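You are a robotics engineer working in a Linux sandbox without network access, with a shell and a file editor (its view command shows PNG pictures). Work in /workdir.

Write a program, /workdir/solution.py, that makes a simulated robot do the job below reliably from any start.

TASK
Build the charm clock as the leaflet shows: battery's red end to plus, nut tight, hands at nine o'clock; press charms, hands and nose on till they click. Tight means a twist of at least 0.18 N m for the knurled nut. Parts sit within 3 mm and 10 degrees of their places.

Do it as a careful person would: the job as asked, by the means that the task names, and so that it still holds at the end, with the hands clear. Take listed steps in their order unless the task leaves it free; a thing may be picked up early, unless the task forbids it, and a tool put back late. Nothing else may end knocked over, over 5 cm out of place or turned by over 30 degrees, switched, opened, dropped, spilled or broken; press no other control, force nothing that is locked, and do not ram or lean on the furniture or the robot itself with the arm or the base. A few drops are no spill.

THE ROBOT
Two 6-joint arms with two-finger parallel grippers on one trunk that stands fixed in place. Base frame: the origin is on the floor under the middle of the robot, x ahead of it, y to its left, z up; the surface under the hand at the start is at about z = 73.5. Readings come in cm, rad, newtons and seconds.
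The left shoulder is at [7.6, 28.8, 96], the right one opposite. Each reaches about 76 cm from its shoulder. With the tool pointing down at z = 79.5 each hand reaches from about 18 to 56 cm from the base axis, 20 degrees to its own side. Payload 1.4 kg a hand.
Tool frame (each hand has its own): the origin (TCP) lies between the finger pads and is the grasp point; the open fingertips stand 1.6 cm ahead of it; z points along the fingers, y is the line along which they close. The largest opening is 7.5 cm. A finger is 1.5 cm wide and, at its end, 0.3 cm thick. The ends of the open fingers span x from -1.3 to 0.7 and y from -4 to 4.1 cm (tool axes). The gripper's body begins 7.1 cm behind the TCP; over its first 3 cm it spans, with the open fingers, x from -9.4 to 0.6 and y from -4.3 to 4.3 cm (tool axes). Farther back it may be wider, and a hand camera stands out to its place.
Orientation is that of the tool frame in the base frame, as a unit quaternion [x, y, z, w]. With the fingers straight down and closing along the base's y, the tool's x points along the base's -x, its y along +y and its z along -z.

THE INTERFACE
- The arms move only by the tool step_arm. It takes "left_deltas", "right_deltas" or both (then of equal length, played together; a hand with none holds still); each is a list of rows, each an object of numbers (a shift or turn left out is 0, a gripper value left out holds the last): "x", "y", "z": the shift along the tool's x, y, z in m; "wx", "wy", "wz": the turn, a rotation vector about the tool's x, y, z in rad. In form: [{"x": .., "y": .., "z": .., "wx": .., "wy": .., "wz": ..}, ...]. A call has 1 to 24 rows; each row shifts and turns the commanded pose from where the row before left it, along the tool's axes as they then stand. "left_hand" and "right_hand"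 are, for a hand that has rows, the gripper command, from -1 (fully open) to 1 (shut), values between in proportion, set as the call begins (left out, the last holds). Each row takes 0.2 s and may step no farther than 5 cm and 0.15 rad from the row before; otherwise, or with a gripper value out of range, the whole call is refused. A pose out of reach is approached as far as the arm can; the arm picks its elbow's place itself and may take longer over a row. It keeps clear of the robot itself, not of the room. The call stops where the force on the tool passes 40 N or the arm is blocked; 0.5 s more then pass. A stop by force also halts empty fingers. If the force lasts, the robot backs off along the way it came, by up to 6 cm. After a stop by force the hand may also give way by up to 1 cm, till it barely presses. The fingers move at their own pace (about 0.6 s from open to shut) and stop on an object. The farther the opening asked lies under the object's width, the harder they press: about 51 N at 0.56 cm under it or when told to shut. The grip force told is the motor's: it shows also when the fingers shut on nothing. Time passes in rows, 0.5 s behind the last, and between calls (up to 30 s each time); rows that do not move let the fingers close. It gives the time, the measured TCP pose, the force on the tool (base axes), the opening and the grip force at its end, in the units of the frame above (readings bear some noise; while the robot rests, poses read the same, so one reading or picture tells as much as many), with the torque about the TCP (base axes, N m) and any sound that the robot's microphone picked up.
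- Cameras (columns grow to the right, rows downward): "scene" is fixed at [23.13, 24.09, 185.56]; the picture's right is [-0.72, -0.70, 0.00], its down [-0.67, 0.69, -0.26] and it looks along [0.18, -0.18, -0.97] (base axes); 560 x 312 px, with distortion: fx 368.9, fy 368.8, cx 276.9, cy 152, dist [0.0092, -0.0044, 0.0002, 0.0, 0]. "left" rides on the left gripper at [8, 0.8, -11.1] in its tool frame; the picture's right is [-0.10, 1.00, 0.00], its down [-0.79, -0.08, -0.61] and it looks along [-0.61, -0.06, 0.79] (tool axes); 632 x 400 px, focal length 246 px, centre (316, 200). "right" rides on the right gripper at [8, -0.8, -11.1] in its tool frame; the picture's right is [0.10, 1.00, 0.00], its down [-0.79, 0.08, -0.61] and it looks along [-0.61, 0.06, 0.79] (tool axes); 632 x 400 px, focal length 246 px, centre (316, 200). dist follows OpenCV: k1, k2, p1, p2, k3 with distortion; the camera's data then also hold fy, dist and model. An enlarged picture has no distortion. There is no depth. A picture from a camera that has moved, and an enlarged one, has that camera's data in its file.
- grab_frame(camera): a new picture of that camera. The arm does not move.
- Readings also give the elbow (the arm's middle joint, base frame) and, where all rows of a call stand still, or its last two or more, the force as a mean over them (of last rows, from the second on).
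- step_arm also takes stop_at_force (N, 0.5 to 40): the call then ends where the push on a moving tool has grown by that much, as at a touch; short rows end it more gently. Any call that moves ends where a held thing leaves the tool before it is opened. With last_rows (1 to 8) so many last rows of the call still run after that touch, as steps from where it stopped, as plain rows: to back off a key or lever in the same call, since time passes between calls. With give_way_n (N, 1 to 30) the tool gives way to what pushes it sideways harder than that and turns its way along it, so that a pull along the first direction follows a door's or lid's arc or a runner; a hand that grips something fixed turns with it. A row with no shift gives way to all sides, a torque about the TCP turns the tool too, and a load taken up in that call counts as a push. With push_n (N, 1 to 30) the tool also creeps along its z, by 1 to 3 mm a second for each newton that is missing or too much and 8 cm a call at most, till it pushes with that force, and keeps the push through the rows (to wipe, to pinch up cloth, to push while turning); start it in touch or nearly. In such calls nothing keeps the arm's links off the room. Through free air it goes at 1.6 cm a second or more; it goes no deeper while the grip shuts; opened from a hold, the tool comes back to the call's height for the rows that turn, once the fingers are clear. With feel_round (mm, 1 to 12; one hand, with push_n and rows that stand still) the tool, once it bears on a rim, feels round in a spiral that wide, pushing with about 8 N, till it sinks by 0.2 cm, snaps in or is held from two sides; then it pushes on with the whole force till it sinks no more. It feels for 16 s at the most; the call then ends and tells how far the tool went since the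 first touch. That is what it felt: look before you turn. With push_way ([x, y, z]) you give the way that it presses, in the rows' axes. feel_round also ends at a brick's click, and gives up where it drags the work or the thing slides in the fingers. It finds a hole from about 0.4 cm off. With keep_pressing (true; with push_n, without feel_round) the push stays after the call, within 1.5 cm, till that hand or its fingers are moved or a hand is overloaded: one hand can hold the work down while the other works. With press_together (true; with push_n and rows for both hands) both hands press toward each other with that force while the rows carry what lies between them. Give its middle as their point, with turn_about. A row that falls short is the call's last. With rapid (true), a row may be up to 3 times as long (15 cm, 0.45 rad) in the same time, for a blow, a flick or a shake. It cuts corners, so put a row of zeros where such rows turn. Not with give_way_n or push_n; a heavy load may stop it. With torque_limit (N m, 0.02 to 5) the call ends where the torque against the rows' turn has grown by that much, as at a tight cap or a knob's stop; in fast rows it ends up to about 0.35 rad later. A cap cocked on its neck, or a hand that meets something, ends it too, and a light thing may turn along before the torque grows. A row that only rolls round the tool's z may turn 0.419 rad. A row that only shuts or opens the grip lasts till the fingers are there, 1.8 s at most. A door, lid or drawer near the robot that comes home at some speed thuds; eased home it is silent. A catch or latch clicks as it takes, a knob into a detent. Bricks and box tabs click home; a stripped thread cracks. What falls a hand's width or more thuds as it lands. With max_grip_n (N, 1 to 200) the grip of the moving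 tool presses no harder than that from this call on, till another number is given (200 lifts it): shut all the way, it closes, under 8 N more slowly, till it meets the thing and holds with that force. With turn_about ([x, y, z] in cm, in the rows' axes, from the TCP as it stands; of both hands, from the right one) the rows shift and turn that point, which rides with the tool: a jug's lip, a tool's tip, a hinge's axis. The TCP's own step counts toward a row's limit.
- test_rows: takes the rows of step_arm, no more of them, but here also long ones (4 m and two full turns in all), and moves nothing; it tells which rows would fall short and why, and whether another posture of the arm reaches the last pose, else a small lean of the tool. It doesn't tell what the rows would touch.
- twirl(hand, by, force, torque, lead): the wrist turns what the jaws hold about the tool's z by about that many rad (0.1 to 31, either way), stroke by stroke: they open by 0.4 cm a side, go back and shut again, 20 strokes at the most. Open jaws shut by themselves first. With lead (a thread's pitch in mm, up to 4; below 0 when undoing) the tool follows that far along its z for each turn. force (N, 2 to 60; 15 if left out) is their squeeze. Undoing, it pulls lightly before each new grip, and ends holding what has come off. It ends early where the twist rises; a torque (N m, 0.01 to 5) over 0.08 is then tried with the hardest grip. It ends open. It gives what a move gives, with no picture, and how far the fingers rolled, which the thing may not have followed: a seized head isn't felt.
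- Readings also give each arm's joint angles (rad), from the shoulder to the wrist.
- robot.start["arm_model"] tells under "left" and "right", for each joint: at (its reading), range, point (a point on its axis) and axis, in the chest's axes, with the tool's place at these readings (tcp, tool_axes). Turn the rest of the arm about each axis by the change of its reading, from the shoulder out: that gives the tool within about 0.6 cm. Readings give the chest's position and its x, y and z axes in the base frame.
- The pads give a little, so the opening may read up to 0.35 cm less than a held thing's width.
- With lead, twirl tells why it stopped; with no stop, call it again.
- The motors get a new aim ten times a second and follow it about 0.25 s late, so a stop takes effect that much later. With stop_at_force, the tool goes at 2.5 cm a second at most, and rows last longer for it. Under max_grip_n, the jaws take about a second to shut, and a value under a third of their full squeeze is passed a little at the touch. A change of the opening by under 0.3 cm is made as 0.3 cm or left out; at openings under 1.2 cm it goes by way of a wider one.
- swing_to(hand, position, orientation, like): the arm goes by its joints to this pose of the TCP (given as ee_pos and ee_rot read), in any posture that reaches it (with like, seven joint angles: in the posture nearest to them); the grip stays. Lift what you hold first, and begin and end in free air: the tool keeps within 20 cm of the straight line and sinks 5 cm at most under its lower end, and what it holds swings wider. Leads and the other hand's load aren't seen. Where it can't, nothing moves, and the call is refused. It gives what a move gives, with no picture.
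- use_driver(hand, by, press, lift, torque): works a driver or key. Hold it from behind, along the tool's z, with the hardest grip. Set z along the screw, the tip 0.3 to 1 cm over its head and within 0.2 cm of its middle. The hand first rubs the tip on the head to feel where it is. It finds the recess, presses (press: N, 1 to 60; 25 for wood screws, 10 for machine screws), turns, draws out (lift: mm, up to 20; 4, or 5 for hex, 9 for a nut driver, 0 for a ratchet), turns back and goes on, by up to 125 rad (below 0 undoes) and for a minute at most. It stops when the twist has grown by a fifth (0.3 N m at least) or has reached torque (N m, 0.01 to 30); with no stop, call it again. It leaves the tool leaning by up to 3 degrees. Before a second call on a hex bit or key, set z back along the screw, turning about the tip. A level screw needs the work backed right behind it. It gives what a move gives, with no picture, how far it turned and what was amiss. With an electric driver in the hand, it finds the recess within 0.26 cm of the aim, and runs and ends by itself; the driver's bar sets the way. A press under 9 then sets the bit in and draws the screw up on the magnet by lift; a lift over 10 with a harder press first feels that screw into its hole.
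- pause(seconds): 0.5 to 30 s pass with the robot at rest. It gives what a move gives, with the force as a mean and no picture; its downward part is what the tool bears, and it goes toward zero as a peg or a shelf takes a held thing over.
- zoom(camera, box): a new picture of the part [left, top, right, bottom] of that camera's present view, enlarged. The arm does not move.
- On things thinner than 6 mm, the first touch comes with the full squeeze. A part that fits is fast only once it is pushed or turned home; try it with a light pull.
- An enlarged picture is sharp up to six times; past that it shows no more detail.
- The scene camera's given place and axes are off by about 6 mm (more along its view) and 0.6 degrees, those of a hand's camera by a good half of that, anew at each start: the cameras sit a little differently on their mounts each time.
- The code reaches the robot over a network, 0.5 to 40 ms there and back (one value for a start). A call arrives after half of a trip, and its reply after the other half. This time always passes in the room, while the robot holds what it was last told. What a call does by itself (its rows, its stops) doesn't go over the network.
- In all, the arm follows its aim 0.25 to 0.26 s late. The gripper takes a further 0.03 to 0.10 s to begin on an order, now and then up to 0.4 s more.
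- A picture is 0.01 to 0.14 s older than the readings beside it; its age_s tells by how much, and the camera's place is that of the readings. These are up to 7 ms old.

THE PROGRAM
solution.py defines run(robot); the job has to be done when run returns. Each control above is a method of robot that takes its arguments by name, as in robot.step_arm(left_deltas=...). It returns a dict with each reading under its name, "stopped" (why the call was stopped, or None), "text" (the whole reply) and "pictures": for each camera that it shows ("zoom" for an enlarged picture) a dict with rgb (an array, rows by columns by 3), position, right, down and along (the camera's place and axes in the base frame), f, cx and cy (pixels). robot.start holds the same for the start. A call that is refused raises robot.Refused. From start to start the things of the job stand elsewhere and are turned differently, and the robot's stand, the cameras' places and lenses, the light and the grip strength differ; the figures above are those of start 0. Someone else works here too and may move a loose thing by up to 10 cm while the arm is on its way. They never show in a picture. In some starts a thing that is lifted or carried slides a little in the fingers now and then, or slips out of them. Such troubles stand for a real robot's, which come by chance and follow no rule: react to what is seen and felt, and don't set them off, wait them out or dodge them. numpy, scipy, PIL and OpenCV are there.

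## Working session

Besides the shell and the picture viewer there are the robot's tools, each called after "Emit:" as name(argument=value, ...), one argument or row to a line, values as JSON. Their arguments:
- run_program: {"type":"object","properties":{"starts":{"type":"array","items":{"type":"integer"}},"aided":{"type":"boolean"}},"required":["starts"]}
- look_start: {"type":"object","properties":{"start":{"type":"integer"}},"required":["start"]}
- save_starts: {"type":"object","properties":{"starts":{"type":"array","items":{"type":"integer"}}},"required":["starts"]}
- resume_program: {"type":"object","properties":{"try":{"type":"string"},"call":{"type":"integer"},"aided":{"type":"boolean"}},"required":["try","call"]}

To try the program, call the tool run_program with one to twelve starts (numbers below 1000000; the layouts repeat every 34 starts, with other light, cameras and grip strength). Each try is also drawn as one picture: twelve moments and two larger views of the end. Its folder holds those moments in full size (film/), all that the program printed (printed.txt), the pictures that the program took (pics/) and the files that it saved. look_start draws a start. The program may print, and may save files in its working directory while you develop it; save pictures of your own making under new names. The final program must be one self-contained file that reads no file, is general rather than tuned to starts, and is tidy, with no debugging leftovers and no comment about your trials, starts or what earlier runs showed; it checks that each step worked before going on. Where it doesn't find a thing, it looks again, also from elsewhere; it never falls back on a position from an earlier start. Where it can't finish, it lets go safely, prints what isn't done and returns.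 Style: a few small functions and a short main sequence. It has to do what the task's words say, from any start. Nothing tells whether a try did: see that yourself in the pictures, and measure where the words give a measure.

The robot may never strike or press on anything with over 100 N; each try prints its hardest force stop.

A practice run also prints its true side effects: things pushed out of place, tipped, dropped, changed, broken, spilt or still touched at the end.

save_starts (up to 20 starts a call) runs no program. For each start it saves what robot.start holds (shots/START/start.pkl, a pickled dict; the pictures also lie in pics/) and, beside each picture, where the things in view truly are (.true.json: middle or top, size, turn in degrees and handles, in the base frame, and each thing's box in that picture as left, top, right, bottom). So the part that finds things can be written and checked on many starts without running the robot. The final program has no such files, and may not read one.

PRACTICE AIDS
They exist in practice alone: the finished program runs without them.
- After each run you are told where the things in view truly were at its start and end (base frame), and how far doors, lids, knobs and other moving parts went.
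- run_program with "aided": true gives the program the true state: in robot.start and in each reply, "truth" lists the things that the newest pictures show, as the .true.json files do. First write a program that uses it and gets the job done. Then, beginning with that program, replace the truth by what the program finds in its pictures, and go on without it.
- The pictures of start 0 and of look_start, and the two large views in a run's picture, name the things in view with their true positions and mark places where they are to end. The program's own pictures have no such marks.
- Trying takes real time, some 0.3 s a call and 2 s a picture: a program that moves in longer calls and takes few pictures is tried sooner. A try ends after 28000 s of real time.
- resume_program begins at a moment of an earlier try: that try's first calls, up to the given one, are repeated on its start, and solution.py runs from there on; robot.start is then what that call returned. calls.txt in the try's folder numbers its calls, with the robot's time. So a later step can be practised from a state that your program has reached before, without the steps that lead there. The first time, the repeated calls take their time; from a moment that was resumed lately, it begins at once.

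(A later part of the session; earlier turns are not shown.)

```bash
cd /workdir; cat src/a_geometry.py src/b_models.py src/c_vision.py
```

```text
"""Builds the charm clock in the leaflet's order: battery, dial, nut, bears, hearts, stars, hands, nose.

Parts are found by matching solid models to the pictures. Each arm calibrates itself on the clock's base,
and every fit is steered by the hand camera. Lengths are in cm, poses are 4 x 4 matrices in the base frame.
"""
from collections import namedtuple
from dataclasses import dataclass

import cv2
import numpy as np
from numpy.linalg import inv, norm
from scipy import ndimage
from scipy.optimize import least_squares
from scipy.spatial.transform import Rotation

TABLE = 73.5


class Trouble(Exception):
    """A step did not work out."""


# ---------------------------------------------------------------- geometry

def turn(axis, angle):
    """Pose(s) that turn about the x, y or z axis (0, 1, 2)."""
    angle = np.asarray(angle, float)
    pose = np.tile(np.eye(4), angle.shape + (1, 1))
    i, j = (axis + 1) % 3, (axis + 2) % 3
    pose[..., i, i] = pose[..., j, j] = np.cos(angle)
    pose[..., j, i], pose[..., i, j] = np.sin(angle), -np.sin(angle)
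    return pose


def shift(x=0.0, y=0.0, z=0.0):
    pose = np.eye(4)
    pose[:3, 3] = x, y, z
    return pose


def flat(x, y, z, yaw):
    return shift(x, y, z) @ turn(2, yaw)


def twist(six):
    """The pose for a shift and a rotation vector."""
    pose = shift(*six[:3])
    pose[:3, :3] = Rotation.from_rotvec(six[3:]).as_matrix()
    return pose


def untwist(pose):
    return np.concatenate([pose[..., :3, 3], Rotation.from_matrix(pose[..., :3, :3]).as_rotvec()], -1)


def carry(pose, points):
    """Points moved by one pose, or by each of many."""
    if pose.ndim == 2:
        return np.asarray(points) @ pose[:3, :3].T + pose[:3, 3]
    return np.asarray(points) @ pose[..., :3, :3].swapaxes(-1, -2) + pose[..., None, :3, 3]


def yaw_of(pose):
    return np.arctan2(pose[1, 0] - pose[0, 1], pose[0, 0] + pose[1, 1])


def lean_of(pose):
    return np.arccos(np.clip(pose[2, 2], -1, 1))


def wrap(angle, period=2 * np.pi):
    return (angle + period / 2) % period - period / 2


def apart(a, b):
    return norm(a[:2, 3] - b[:2, 3])


# ---------------------------------------------------------------- solid models
# A model is a list of layers, painted in order. A layer is a union of convex point clouds of one colour.

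Layer = namedtuple('Layer', 'colour pieces traced', defaults=[True])

MAT, WOOD, TAN, BLACK = (150, 175, 150), (206, 174, 119), (248, 220, 155), (59, 58, 54)
GOLD, WHITE, ROSE, IRIS = (192, 157, 66), (258, 260, 234), (278, 196, 198), (100, 160, 212)
RED, GREEN, BLUE, YELLOW, PINK = (215, 45, 65), (80, 152, 85), (56, 128, 207), (275, 218, 35), (229, 165, 192)
BASE_TOP, DIAL_SEAT, DIAL_FACE, MUZZLE_TOP, RIM_HEIGHT = 1.14, 3.06, 0.6, 1.69, 0.28
SHAFT = ((0.394, 5.56), (0.304, 6.35), (0.217, 7.35), (0.141, 8.22))
BATTERY_Y, RING = -5.58, 8.3
# Sections through a finger: tool z, least and greatest x, thickness.
FINGER = np.array([[1.6, -0.39, 0.49, 0.24], [1.48, -0.75, 0.615, 0.275], [-1.15, -2.67, 0.615, 0.75], [-5.2, -5.45, 0.615, 2.44]])


def oval(a, b=None, x=0.0, y=0.0, power=1.0, count=32):
    angle = np.arange(count) * 2 * np.pi / count
    unit = np.c_[np.cos(angle), np.sin(angle)]
    return np.sign(unit) * abs(unit) ** power * [a, b or a] + [x, y]


def prism(outline, *heights):
    return np.vstack([np.c_[outline, np.full(len(outline), z)] for z in heights])


def block(x0, x1, y0, y1, *heights):
    return prism([[x0, y0], [x1, y0], [x1, y1], [x0, y1]], *heights)


def lathe(*profile, x=0.0, y=0.0, count=32):
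    return np.vstack([prism(oval(r, r, x, y, count=count), z) for r, z in profile])


def bevelled(outline, low, high, bevel):
    outline = np.asarray(outline, float)
    along = np.roll(outline, -1, 0) - np.roll(outline, 1, 0)
    outward = along[:, ::-1] * [1, -1] / norm(along, axis=1, keepdims=True) * bevel
    return np.vstack([prism(outline - (1 - np.cos(a)) * outward, low + bevel * (1 - np.sin(a)), high - bevel * (1 - np.sin(a)))
                      for a in np.radians([0, 25, 50, 90])])


def mirrored(half):
    return np.vstack([half, np.multiply(half[::-1], [-1, 1])])


def pair(piece):
    return [piece, piece * [-1, 1, 1]]


def moved(model, pose):
    return [layer._replace(pieces=[carry(pose, piece) for piece in layer.pieces]) for layer in model]


def points_of(model):
    return np.vstack([piece for layer in model for piece in layer.pieces])


def shaft_model(low):
    lows = [low] + [top for _, top in SHAFT]
    colours = ((163, 140, 66), (150, 148, 128), (163, 140, 66), (137, 135, 110))
    return [Layer(colour, [lathe((r, max(z, low)), (r, top))])
            for colour, z, (r, top) in zip(colours, lows, SHAFT) if top > low]


def base_model():
    top, y = BASE_TOP, BATTERY_Y
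    corners = np.vstack([oval(0.3, 0.3, i, j, count=12) for i in (-2.49, 2.49) for j in (-2.49, 2.49)])
    black = [bevelled(cv2.convexHull(corners.astype(np.float32))[:, 0], top, DIAL_SEAT, 0.29)]
    black += pair(lathe((0.78, top), (0.78, DIAL_SEAT), x=3.6, y=3.0))
    black += pair(lathe((0.48, top), (0.48, 3.78), (0.29, 3.97), x=3.6, y=3.0))
    black += pair(block(2.63, 2.91, y - 1.06, y + 1.06, top, 2.0))
    for side in (-1, 1):
        black += pair(block(1.32, 2.91, y + side * 0.78, y + side * 1.06, top, 2.0))
    posts = [lathe((0.6, top), (0.6, DIAL_SEAT), x=i, y=j) for i in (-5.9, 5.9) for j in (-5.9, 5.9)]
    minus, plus = pair(block(-4.21, -3.36, y - 0.09, y + 0.09, top))
    return [Layer(WOOD, [lathe((9.37, 0), (9.37, top), count=96)]),
            Layer((191, 80, 62), [plus, block(3.69, 3.88, y - 0.42, y + 0.42, top)]), Layer(BLACK, [minus]),
            Layer(WOOD, posts, False), Layer(BLACK, black)] + shaft_model(DIAL_SEAT)


def dial_model():
    face, disc = DIAL_FACE, oval(10.56, count=120)
    brow = pair(prism([[0, 0], [10.2, 2.8], [9.9, 5.6], [5.7, 9.7], [4.0, 9.8]], 0, face))
    ears = pair(prism(oval(2.6, 2.6, 8.05, 8.05), 0, face))
    return [Layer(TAN, [prism(np.vstack([disc[55:], disc[:6]]), 0, face), prism(disc[23:38], 0, face)]),
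            Layer(TAN, brow + ears + [prism(np.vstack([disc[23:38] * 0.99, [[-8, 0], [8, 0]]]), face)], False),
            Layer(ROSE, pair(prism(oval(1.3, 1.3, 8.49, 8.49), face)) + pair(prism(oval(1.11, 0.81, 4.4, -1.6), face))),
            Layer(WHITE, pair(prism(oval(1.41, 1.11, 3.6, 3.0), face))),
            Layer(IRIS, pair(prism(oval(0.85, 0.85, 3.6, 3.0), face))),
            Layer(BLACK, pair(prism(oval(0.56, 0.56, 3.6, 3.0), face)), False),
            Layer(WHITE, [lathe((2.28, face), (2.28, MUZZLE_TOP), count=64)]),
            Layer(BLACK, [lathe((0.43, MUZZLE_TOP))])]


def bear_model(colour):
    head = mirrored([[0.02, -1.22], [0.42, -1.21], [0.84, -1.12], [1.2, -0.94], [1.46, -0.69], [1.57, -0.39],
                     [1.615, -0.08], [1.56, 0.21], [1.46, 0.52], [1.23, 0.79], [0.87, 0.98], [0.42, 1.04], [0.02, 1.07]])
    top = 1.11
    body = [bevelled(head, 0, top, 0.125)] + pair(bevelled(oval(0.46, 0.52, 1.153, 0.868, count=24), 0, top, 0.125))
    spots = pair(prism(oval(0.217, 0.217, 1.197, 1.012), top)) + pair(prism(oval(0.28, 0.237, 1.062, -0.46), top))
    return [Layer(colour, body), Layer((245, 215, 220), spots),
            Layer(WHITE, pair(prism(oval(0.386, 0.266, 0.686, 0.175), top))),
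            Layer(IRIS, pair(prism(oval(0.17, 0.25, 0.686, 0.175), top)), False)]


def heart_model():
    half = [[-0.03, -1.27], [0.09, -1.26], [0.31, -1.12], [0.64, -0.78], [0.96, -0.47], [1.19, -0.2], [1.32, 0.04],
            [1.4, 0.325], [1.38, 0.64], [1.21, 0.91], [0.95, 1.1], [0.625, 1.105], [0.355, 0.98], [0.145, 0.83],
            [0.045, 0.6], [-0.4, -0.1], [-0.3, -0.9]]
    return [Layer(PINK, pair(bevelled(half, 0, 1.11, 0.125)))]


def star_model():
    flanks = [[0.45, 0], [0.405, 0.8], [0.126, 1.38], [0.044, 1.472], [0.01, 1.502]], [[0.5, 0], [0.589, 0.6], [0.317, 0.95]]
    rays = [bevelled(mirrored(flank), 0, 1.085, 0.1) for flank in flanks]
    return [Layer(GOLD, [carry(turn(2, k * 2 * np.pi / 5), ray) for k in range(5) for ray in rays])]


def hand_model(colour, length, half_width, hole):
    blade = mirrored([[half_width, 0.3], [half_width, length - 0.77], [0.001, length]])
    return [Layer(colour, [prism(blade, 0.035, 0.18), lathe((0.742, 0), (0.742, 0.8))]),
            Layer(tuple(np.multiply(colour, 0.4)), [lathe((hole, 0.8))], False)]


def nose_model():
    angle = np.radians(np.arange(0, 91, 15))
    return [Layer((75, 48, 42), [lathe((0.87, 0), *zip(0.41 + 0.46 * np.cos(angle), 0.915 + 0.39 * np.sin(angle)))])]


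def battery_model():
    cell = [Layer(GREEN, [lathe((0.69, -2.45), (0.69, 1.33))]), Layer((175, 60, 52), [lathe((0.69, 1.33), (0.69, 2.45))])]
    return moved(cell, shift(z=0.7) @ turn(1, np.pi / 2))


def finger_model(opening):
    """The fingers and the gripper's body in the tool frame."""
    def slab(*levels):
        return np.vstack([block(x0, x1, opening / 2, opening / 2 + thick, z) for z, x0, x1, thick in levels])
    tip, root = slab(*FINGER[:3]), slab(*FINGER[2:])
    return [Layer(BLACK, [tip, tip * [1, -1, 1], root, root * [1, -1, 1]]),
            Layer(BLACK, [block(-9.4, 1.0, -6.5, 6.5, -6.6, -11)], False)]


# A grip: the heading across the jaws and its middle in the part's frame, the width there, the fingertips' height,
# and a cost (from 3 up it only serves to fetch the part).
Grip = namedtuple('Grip', 'heading x y width tip cost')
# A kind of part. Charms have a least height for the fingertips, which must stay above the rims on the dial.
Kind = namedtuple('Kind', 'model symmetry grips least_tip', defaults=[-1.0])


def both_ways(*grips):
    return [grip._replace(heading=np.radians(grip.heading + half)) for grip in grips for half in (0, 180)]


def any_way(width, tip, cost, y=0.0):
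    return both_ways(*[Grip(heading, 0, y, width, tip, cost) for heading in range(0, 180, 15)])


BEAR_GRIPS = both_ways(Grip(90, 0, 0.1, 3.17, 0.56, 0), Grip(0, 0, -0.1, 2.4, 0.56, 0.5)) + any_way(3.3, 0.3, 4)
HEART_GRIPS = both_ways(Grip(135, 0.28, 0.04, 2.4, 0.56, 0), Grip(45, -0.28, 0.04, 2.4, 0.56, 0),
                        Grip(90, 0, 0.4, 2.8, 0.56, 0.7)) + any_way(2.7, 0.3, 4, 0.1)
STAR_GRIPS = both_ways(*[Grip(90 + a, -0.46 * np.sin(np.radians(a)), 0.46 * np.cos(np.radians(a)), 2.85, 0.56, 0)
                         for a in range(0, 360, 72)])
HAND_GRIPS = both_ways(*[Grip(90 + a, 0, 0, 1.48, 0.25, abs(a) / 30) for a in (-20, -10, 0, 10, 20)]) + any_way(1.48, 0.33, 5)
BATTERY_GRIPS = both_ways(Grip(0, 0, 0, 1.38, 0.3, 0), Grip(90, 0, 0, 4.9, 0.3, 3),
                          *[Grip(a, 0, 0, 2.0, 0.3, 3 + abs(a) / 20) for a in (-45, -30, -15, 15, 30, 45)])
KINDS = {
    'base': Kind(base_model(), 1, []),
    'battery': Kind(battery_model(), 1, BATTERY_GRIPS),
    'dial': Kind(dial_model(), 1, any_way(4.56, 0.9, 0)),
    'nut': Kind([Layer(GOLD, [lathe((1.255, 0), (1.255, 0.9), count=48)]), Layer((70, 55, 25), [lathe((0.425, 0.9))])],
                24, any_way(2.5, 0.3, 0)),
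    'green bear': Kind(bear_model(GREEN), 1, BEAR_GRIPS, 0.38),
    'blue bear': Kind(bear_model(BLUE), 1, BEAR_GRIPS, 0.38),
    'yellow bear': Kind(bear_model(YELLOW), 1, BEAR_GRIPS, 0.38),
    'red bear': Kind(bear_model(RED), 1, BEAR_GRIPS, 0.38),
    'heart': Kind(heart_model(), 1, HEART_GRIPS, 0.38),
    'star': Kind(star_model(), 5, STAR_GRIPS, 0.38),
    'hour hand': Kind(hand_model((54, 53, 50), 4.19, 0.395, 0.31), 1, HAND_GRIPS),
    'minute hand': Kind(hand_model((66, 118, 195), 6.15, 0.274, 0.23), 1, HAND_GRIPS),
    'nose': Kind(nose_model(), 24, any_way(1.74, 0.35, 0)),
}


@dataclass(eq=False)
class Thing:
    """A thing, with the share of its outline and the likeness of its colours where it was seen."""
    name: str
    pose: np.ndarray
    share: float = 0.0
    likeness: float = 0.0

    @property
    def score(self):
        return self.share + self.likeness

    @property
    def model(self):
        return KINDS[self.name].model

    @property
    def layers(self):
        return moved(self.model, self.pose)

    @property
    def middle(self):
        points = points_of(self.model)
        return carry(self.pose, (points.min(0) + points.max(0)) / 2)

    @property
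    def radius(self):
        return norm(points_of(self.model)[:, :2], axis=1).max()

    def overlaps(self, other):
        return norm((self.middle - other.middle)[:2]) < 2.2

    def turns(self):
        """The poses in which it looks the same as now."""
        symmetry = KINDS[self.name].symmetry
        return self.pose @ turn(2, np.arange(symmetry) * 2 * np.pi / symmetry)


# ---------------------------------------------------------------- the leaflet

# A step: the part, its place on the base, how far above that it may first touch and where it rests unpressed,
# whether it has to click, and from how far aside it still finds its way in.
Step = namedtuple('Step', 'name place entry rest clicks slack', defaults=[0.8])


def charm(name, hour):
    angle = hour * np.pi / 6
    return Step(name, shift(RING * np.sin(angle), RING * np.cos(angle), DIAL_SEAT + DIAL_FACE), RIM_HEIGHT, 0, True, 0.19)


def on_shaft(name, height, rest, clicks, yaw=0.0):
    return Step(name, flat(0, 0, height, yaw), SHAFT[-1][1] - height, rest, clicks)


STEPS = [Step('battery', shift(0, BATTERY_Y, BASE_TOP), 0.9, 0.45, True),
         on_shaft('dial', DIAL_SEAT, 0, False), on_shaft('nut', DIAL_SEAT + MUZZLE_TOP, 0.45, False),
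         charm('green bear', 9), charm('blue bear', 6), charm('yellow bear', 3), charm('red bear', 12),
         *[charm('heart', hour) for hour in (11, 1, 5, 7)], *[charm('star', hour) for hour in (10, 2, 4, 8)],
         on_shaft('hour hand', 5.9, 0, True, np.pi / 2), on_shaft('minute hand', 6.8, 0, True),
         on_shaft('nose', 7.7, 0, True)]
FINISHED = [layer for step in STEPS for layer in Thing(step.name, step.place).layers]


# ---------------------------------------------------------------- vision

LYING, LEANING = (0.3, 0.3, 0.4, 0.01, 0.01, 0.15), (0.5, 0.5, 0.8, 0.15, 0.15, 0.15)


def tone(rgb):
    """Colour as logarithms, with brightness counting little, so that light and shade matter less."""
    logs = np.log(np.asarray(rgb, np.float32) + 6)
    return logs - 0.7 * logs.mean(-1, keepdims=True)


def shaded(colour, beside):
    """The colour of a side face, which is darker and mirrors what lies beside it."""
    beside = np.asarray(beside, float)
    return np.asarray(colour) * 0.5 * (beside / beside.mean(-1, keepdims=True)) ** 0.8


def glaring(colour):
    return 0.6 * np.asarray(colour) + 0.4 * np.array(WHITE)


class Picture:
    def __init__(self, rgb, focal, centre, camera, fingers=()):
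        self.rgb, self.focal, self.centre, self.camera = rgb, focal, np.asarray(centre, float), camera
        self.fingers = list(fingers)
        self.size = np.array(rgb.shape[1::-1])
        self.smooth = cv2.GaussianBlur(rgb.astype(np.float32), (0, 0), 0.7)
        self.tone = tone(self.smooth)

    def project(self, points):
        local = (np.asarray(points) - self.camera[:3, 3]) @ self.camera[:3, :3]
        return self.centre + self.focal * local[..., :2] / np.maximum(local[..., 2:], 0.3)

    def on_plane(self, pixels, z):
        rays = np.insert((pixels - self.centre) / self.focal, 2, 1, axis=-1) @ self.camera[:3, :3].T
        return self.camera[:3, 3] + rays * (z - self.camera[2, 3]) / np.minimum(rays[..., 2:], -1e-3)

    def scale(self, point):
        """Pixels for a centimetre at this point."""
        return self.focal / max((point - self.camera[:3, 3]) @ self.camera[:3, 2], 0.3)

    def paint(self, layers):
        """A map of the layer on top at each pixel, and the outlines of the traced pieces."""
        labels, outlines = np.full(self.size[::-1], -1, np.int16), []
        for index, layer in enumerate(layers):
            for piece in layer.pieces:
                pixels = self.project(piece)
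                if (pixels.max(0) > 0).all() and (pixels.min(0) < self.size).all():
                    hull = cv2.convexHull(pixels.astype(np.float32), returnPoints=False)[:, 0]
                    cv2.fillConvexPoly(labels, np.round((pixels[hull] - 0.5) * 16).astype(np.int32), index, shift=4)
                    if layer.traced:
                        outlines.append((index, piece[hull], pixels[hull]))
        return labels, outlines


def camera_pose(data):
    pose = shift(*data['position'])
    pose[:3, :3] = Rotation.from_matrix(np.c_[data['right'], data['down'], data['along']]).as_matrix()
    return pose


def outline_samples(picture, layers, own):
    """Points on the visible outlines of the layers in the range own, with normals and the colours on both sides."""
    labels, outlines = picture.paint(layers)
    rows = [np.zeros((0, 6))]
    for index, corners, pixels in outlines:
        if index in own:
            sides = np.roll(pixels, -1, 0) - pixels
            lengths = norm(sides, axis=1) + 1e-9
            ends = np.cumsum(lengths)
            marks = np.arange(2, ends[-1], 4)
            i = np.searchsorted(ends, marks)
            share = ((ends[i] - marks) / lengths[i])[:, None]
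            rows.append(np.c_[corners[i] * share + np.roll(corners, -1, 0)[i] * (1 - share),
                              sides[i, ::-1] * [1, -1] / lengths[i, None], np.full(len(i), index)])
    rows = np.vstack(rows)
    pixels = picture.project(rows[:, :3])
    inside = ((pixels > 4) & (pixels < picture.size - 4)).all(1)
    rows, pixels = rows[inside], pixels[inside]
    inner, outer = (labels[tuple((pixels + step * rows[:, 3:5]).astype(int).T[::-1])] for step in (-1.3, 1.6))
    colours = np.array([layer.colour for layer in layers] + [MAT], float)
    seen = (inner == rows[:, 5]) & (outer < inner) & (colours[inner] != colours[outer]).any(1)
    return rows[seen, :3], rows[seen, 3:5], colours[inner[seen]], colours[outer[seen]]


def find_edges(picture, pixels, normals, inner, outer, reach):
    """Along each normal: where the colour changes from inner to outer, and how well it does."""
    steps = np.arange(-reach - 2, reach + 2.01, 0.5)
    path = pixels[:, None] + steps[:, None] * normals[:, None] - 0.5
    across = normals[:, None, ::-1] * [-1.2, 1.2]

    def sample(image):
        return sum(cv2.remap(image, (path + k * across).astype(np.float32), None, cv2.INTER_LINEAR,
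                             borderMode=cv2.BORDER_REPLICATE) for k in (-1, 0, 1)) / 3

    tones, scores = sample(picture.tone), []
    change = tones[:, :-8] - tones[:, 8:]
    for colour in (inner, shaded(inner, outer), glaring(inner)):
        wanted = (tone(colour) - tone(outer))[:, None]
        size = norm(wanted, axis=2) + 1e-6
        along = (change * wanted).sum(2) / size
        aside = np.sqrt(np.maximum((change ** 2).sum(2) - along ** 2, 0))
        scores.append((np.minimum(along, 1.2 * size + 0.2 * along) - 0.7 * aside) / size)
    score = np.max(scores, 0)
    row, best = np.arange(len(pixels)), np.argmax(score * (1 - 0.3 * (steps[4:-4] / reach) ** 2), 1)
    ramp = sample(picture.smooth)[row[:, None], best[:, None] + np.arange(9)]
    span = (ramp[:, 0] - ramp[:, 8])[:, None]
    share = np.clip(((ramp - ramp[:, 8:]) * span).sum(2) / ((span ** 2).sum(2) + 1e-6), -0.2, 1.2)
    offset = steps[best] + 0.5 * (share.sum(1) - 0.5)
    return pixels + offset[:, None] * normals, np.clip((score[row, best] - 0.15) / 0.3, 0, 1)


def refine(picture, model, prior, spread, reach=0.3, behind=(), before=None, start=None):
    """Fits a model's outlines to the picture. Returns its pose and the share of the outline that was found."""
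    behind, before = list(behind), picture.fingers if before is None else list(before)
    own = range(len(behind), len(behind) + len(model))
    stiffness = 1 / np.square(spread)
    six = np.zeros(6) if start is None else untwist(inv(prior) @ start)
    widest = np.clip(reach * picture.scale(prior[:3, 3]), 4, 40)
    for pixel_reach in np.geomspace(widest, 3, int(2 + widest ** 0.5)).round():
        pose = prior @ twist(six)
        points, normals, inner, outer = outline_samples(picture, behind + moved(model, pose) + before, own)
        if len(points) < 12:
            return pose, 0.0
        edges, trust = find_edges(picture, picture.project(points), normals, inner, outer, pixel_reach)
        points = carry(inv(pose), points)

        def misfit(values):
            return ((picture.project(carry(prior @ twist(values), points)) - edges) * normals).sum(1)

        for tolerance in np.maximum(0.6, pixel_reach / 3 * 0.75 ** np.arange(4)):
            error = misfit(six)
            slope = np.stack([(misfit(six + 1e-4 * unit) - error) / 1e-4 for unit in np.eye(6)], 1)
            weight = trust / (1 + (error / tolerance) ** 2) ** 2 / (3 * tolerance) ** 2
            six = six - np.linalg.solve(slope.T @ (slope * weight[:, None]) + np.diag(stiffness),
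                                        slope.T @ (weight * error) + stiffness * six)
    return prior @ twist(six), float(np.mean(trust * (abs(misfit(six)) < 1.5)))


def against_mat(picture):
    """The picture with the mat's light and shade evened out, a mask of the bare mat, and one of the open view."""
    grid = np.dstack(np.meshgrid(*(np.arange(n) + 0.5 for n in picture.size)))
    places = picture.on_plane(grid, TABLE)
    fingers = (picture.paint(picture.fingers)[0] >= 0).astype(np.uint8)
    view = cv2.dilate(fingers, np.ones((5, 5), np.uint8)) == 0
    hue = picture.tone - picture.tone.mean(2, keepdims=True)
    mat_hue = tone(MAT) - tone(MAT).mean()
    mat = view & (norm(hue - mat_hue, axis=2) < 0.2) & (hue[..., 1] - hue[..., 0] > 0) & (hue[..., 1] > 0.03)
    mat &= (abs(places[..., 0] - 48) < 34) & (abs(places[..., 1]) < 65)
    if mat.sum() < 500:
        return picture.smooth, mat, view
    local = np.median(picture.smooth[mat], axis=0) * np.ones_like(picture.smooth)
    scale = picture.scale(np.median(places[mat], axis=0))
    for blur in (8, 3, 1.5):
        even = picture.smooth / local * MAT
        if blur < 8:
            mat = view & (norm(tone(even) - tone(MAT), axis=2) < 0.15)
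        small = cv2.resize(np.dstack([picture.smooth, np.ones(mat.shape)]) * mat[..., None], None, fx=0.125, fy=0.125,
                           interpolation=cv2.INTER_AREA)
        sums = cv2.resize(cv2.GaussianBlur(small, (0, 0), blur * scale / 8), tuple(map(int, picture.size)))
        local = (sums[..., :3] + 0.02 * local) / (sums[..., 3:] + 0.02)
    even = (picture.smooth / local * MAT).astype(np.float32)
    return even, view & (norm(tone(even) - tone(MAT), axis=2) < 0.17), view


def erased(picture, even, layers):
    """The evened picture with bare mat wherever it shows what these layers lead one to expect."""
    labels, tones, result = picture.paint(layers)[0], tone(even), even.copy()
    for index in np.unique(labels[labels >= 0]):
        near = cv2.dilate((labels == index).astype(np.uint8), np.ones((7, 7), np.uint8)) > 0
        near[near] = unlike(tones[near], layers[index].colour) < 0.3
        result[near] = MAT
    return result


def match(picture, even, view, name, place, slack, yaws=None):
    """Slides and turns a coloured drawing of the part over the picture. Returns the likeliest poses, with scores."""
    model, symmetry = KINDS[name].model, KINDS[name].symmetry
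    points = points_of(model)
    middle = (points.min(0) + points.max(0)) / 2
    radius = norm(points - middle, axis=1).max()
    place = np.r_[place[:2], place[2] + middle[2]]
    pixels = picture.project(place + prism(oval(radius), -middle[2], middle[2]))
    zoom = min(1.0, (34 + 3 * radius) / np.ptp(pixels, axis=0).max())
    pad = int(slack * picture.scale(place) * zoom) + 1
    corner, size = pixels.min(0) - 4 / zoom, np.ceil(np.ptp(pixels, axis=0) * zoom).astype(int) + 9
    warp = np.c_[np.eye(2) * zoom, pad - (corner - 0.5) * zoom - 0.5]
    patch, valid = (cv2.warpAffine(cv2.GaussianBlur(image, (0, 0), 0.3 / zoom), warp, tuple(map(int, size + 2 * pad)))
                    for image in (even, view.astype(np.float32)))
    tones = tone(patch)
    from_mat = norm(tones - tone(MAT), axis=2)
    gains = []
    for layer in model:
        off = unlike(tones, layer.colour)
        gains.append(((from_mat - off) / (from_mat + off + 0.05) * (valid > 0.9)).astype(np.float32))
    clutter = (np.clip(from_mat / 0.2 - 0.6, 0, 1) * (valid > 0.9)).astype(np.float32)
    canvas = Picture(np.zeros((*size[::-1], 3)), picture.focal * zoom, (picture.centre - corner) * zoom, picture.camera)
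    found = []
    for yaw in np.radians(np.arange(0, 360 / symmetry, 15 if symmetry > 5 else 10)) if yaws is None else yaws:
        pose = flat(*place, yaw) @ shift(*-middle)
        labels = canvas.paint(moved(model, pose))[0]
        body = (labels >= 0).astype(np.float32)
        fringe = cv2.dilate(body, np.ones((7, 7), np.uint8)) - cv2.dilate(body, np.ones((3, 3), np.uint8))
        total = sum(cv2.matchTemplate(gain, (labels == index).astype(np.float32), cv2.TM_CCORR) for index, gain in enumerate(gains))
        _, score, _, at = cv2.minMaxLoc((total - 0.5 * cv2.matchTemplate(clutter, fringe, cv2.TM_CCORR)) / (body.sum() + 1))
        moved_to = picture.on_plane(picture.project(place) + (np.array(at) - pad) / zoom, place[2])
        found.append(Thing(name, shift(*(moved_to - place)) @ pose, likeness=score))
    scores = np.array([thing.score for thing in found])
    peaks = (scores >= ndimage.maximum_filter1d(scores, 5, mode='wrap')) & (scores > scores.max() - 0.1)
    return [found[index] for index in np.argsort(-scores) if peaks[index]][:4]


def unlike(tones, colour):
    """How far tones are from a colour in light, in shade or in glare."""
    looks = [colour, shaded(colour, MAT), np.multiply(colour, 0.6), glaring(colour), WHITE]
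    return (norm(tones[..., None, :] - tone(looks), axis=-1) + [0, 0.03, 0.03, 0.05, 0.12]).min(-1)


def blobs(picture, even, mat, view):
    """Patches that stand out from the mat: the place on the table, the area in cm2 and the tones of each."""
    solid = cv2.morphologyEx((view & ~mat).astype(np.uint8), cv2.MORPH_OPEN, np.ones((2, 2), np.uint8))
    count, labels, stats, centres = cv2.connectedComponentsWithStats(solid)
    for index in range(1, count):
        place = picture.on_plane(centres[index] + 0.5, TABLE + 0.5) - [0, 0, 0.5]
        if stats[index, 4] > 25 and 12 < place[0] < 82 and abs(place[1]) < 68:
            yield place, stats[index, 4] / picture.scale(place) ** 2, tone(even[labels == index])


def identify(picture, even, view, name, place, slack, spread, reach, yaws=None, behind=()):
    """The best fit of a kind of thing near a place."""
    best = Thing(name, shift(*place))
    for guess in match(picture, even, view, name, place, slack, yaws):
        nearby = yaw_of(guess.pose) + np.radians([-5, 0, 5])
        guess = match(picture, even, view, name, np.r_[guess.middle[:2], place[2]], 0.3 * slack + 0.2, nearby)[0]
        if guess.likeness > 0.05:
            fit = Thing(name, *refine(picture, guess.model, guess.pose, spread, reach, behind), guess.likeness)
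            best = max(best, fit, key=lambda thing: thing.score)
    return best


def spot(picture, names):
    """The small parts that lie on the mat in this picture."""
    even, mat, view = against_mat(picture)
    found = []
    for place, area, tones in blobs(picture, even, mat, view):
        if 1.0 < area < 30:
            fits = [identify(picture, even, view, name, place, 0.8 if area < 12 else 2.5, LYING, 0.2)
                    for name in names if np.mean(unlike(tones, KINDS[name].model[0].colour) < 0.3) > 0.25]
            for thing in sorted(fits, key=lambda fit: -fit.score):
                if thing.share > 0.6 and thing.score > 0.9 and not any(map(thing.overlaps, found)):
                    found.append(thing)
    return found
```

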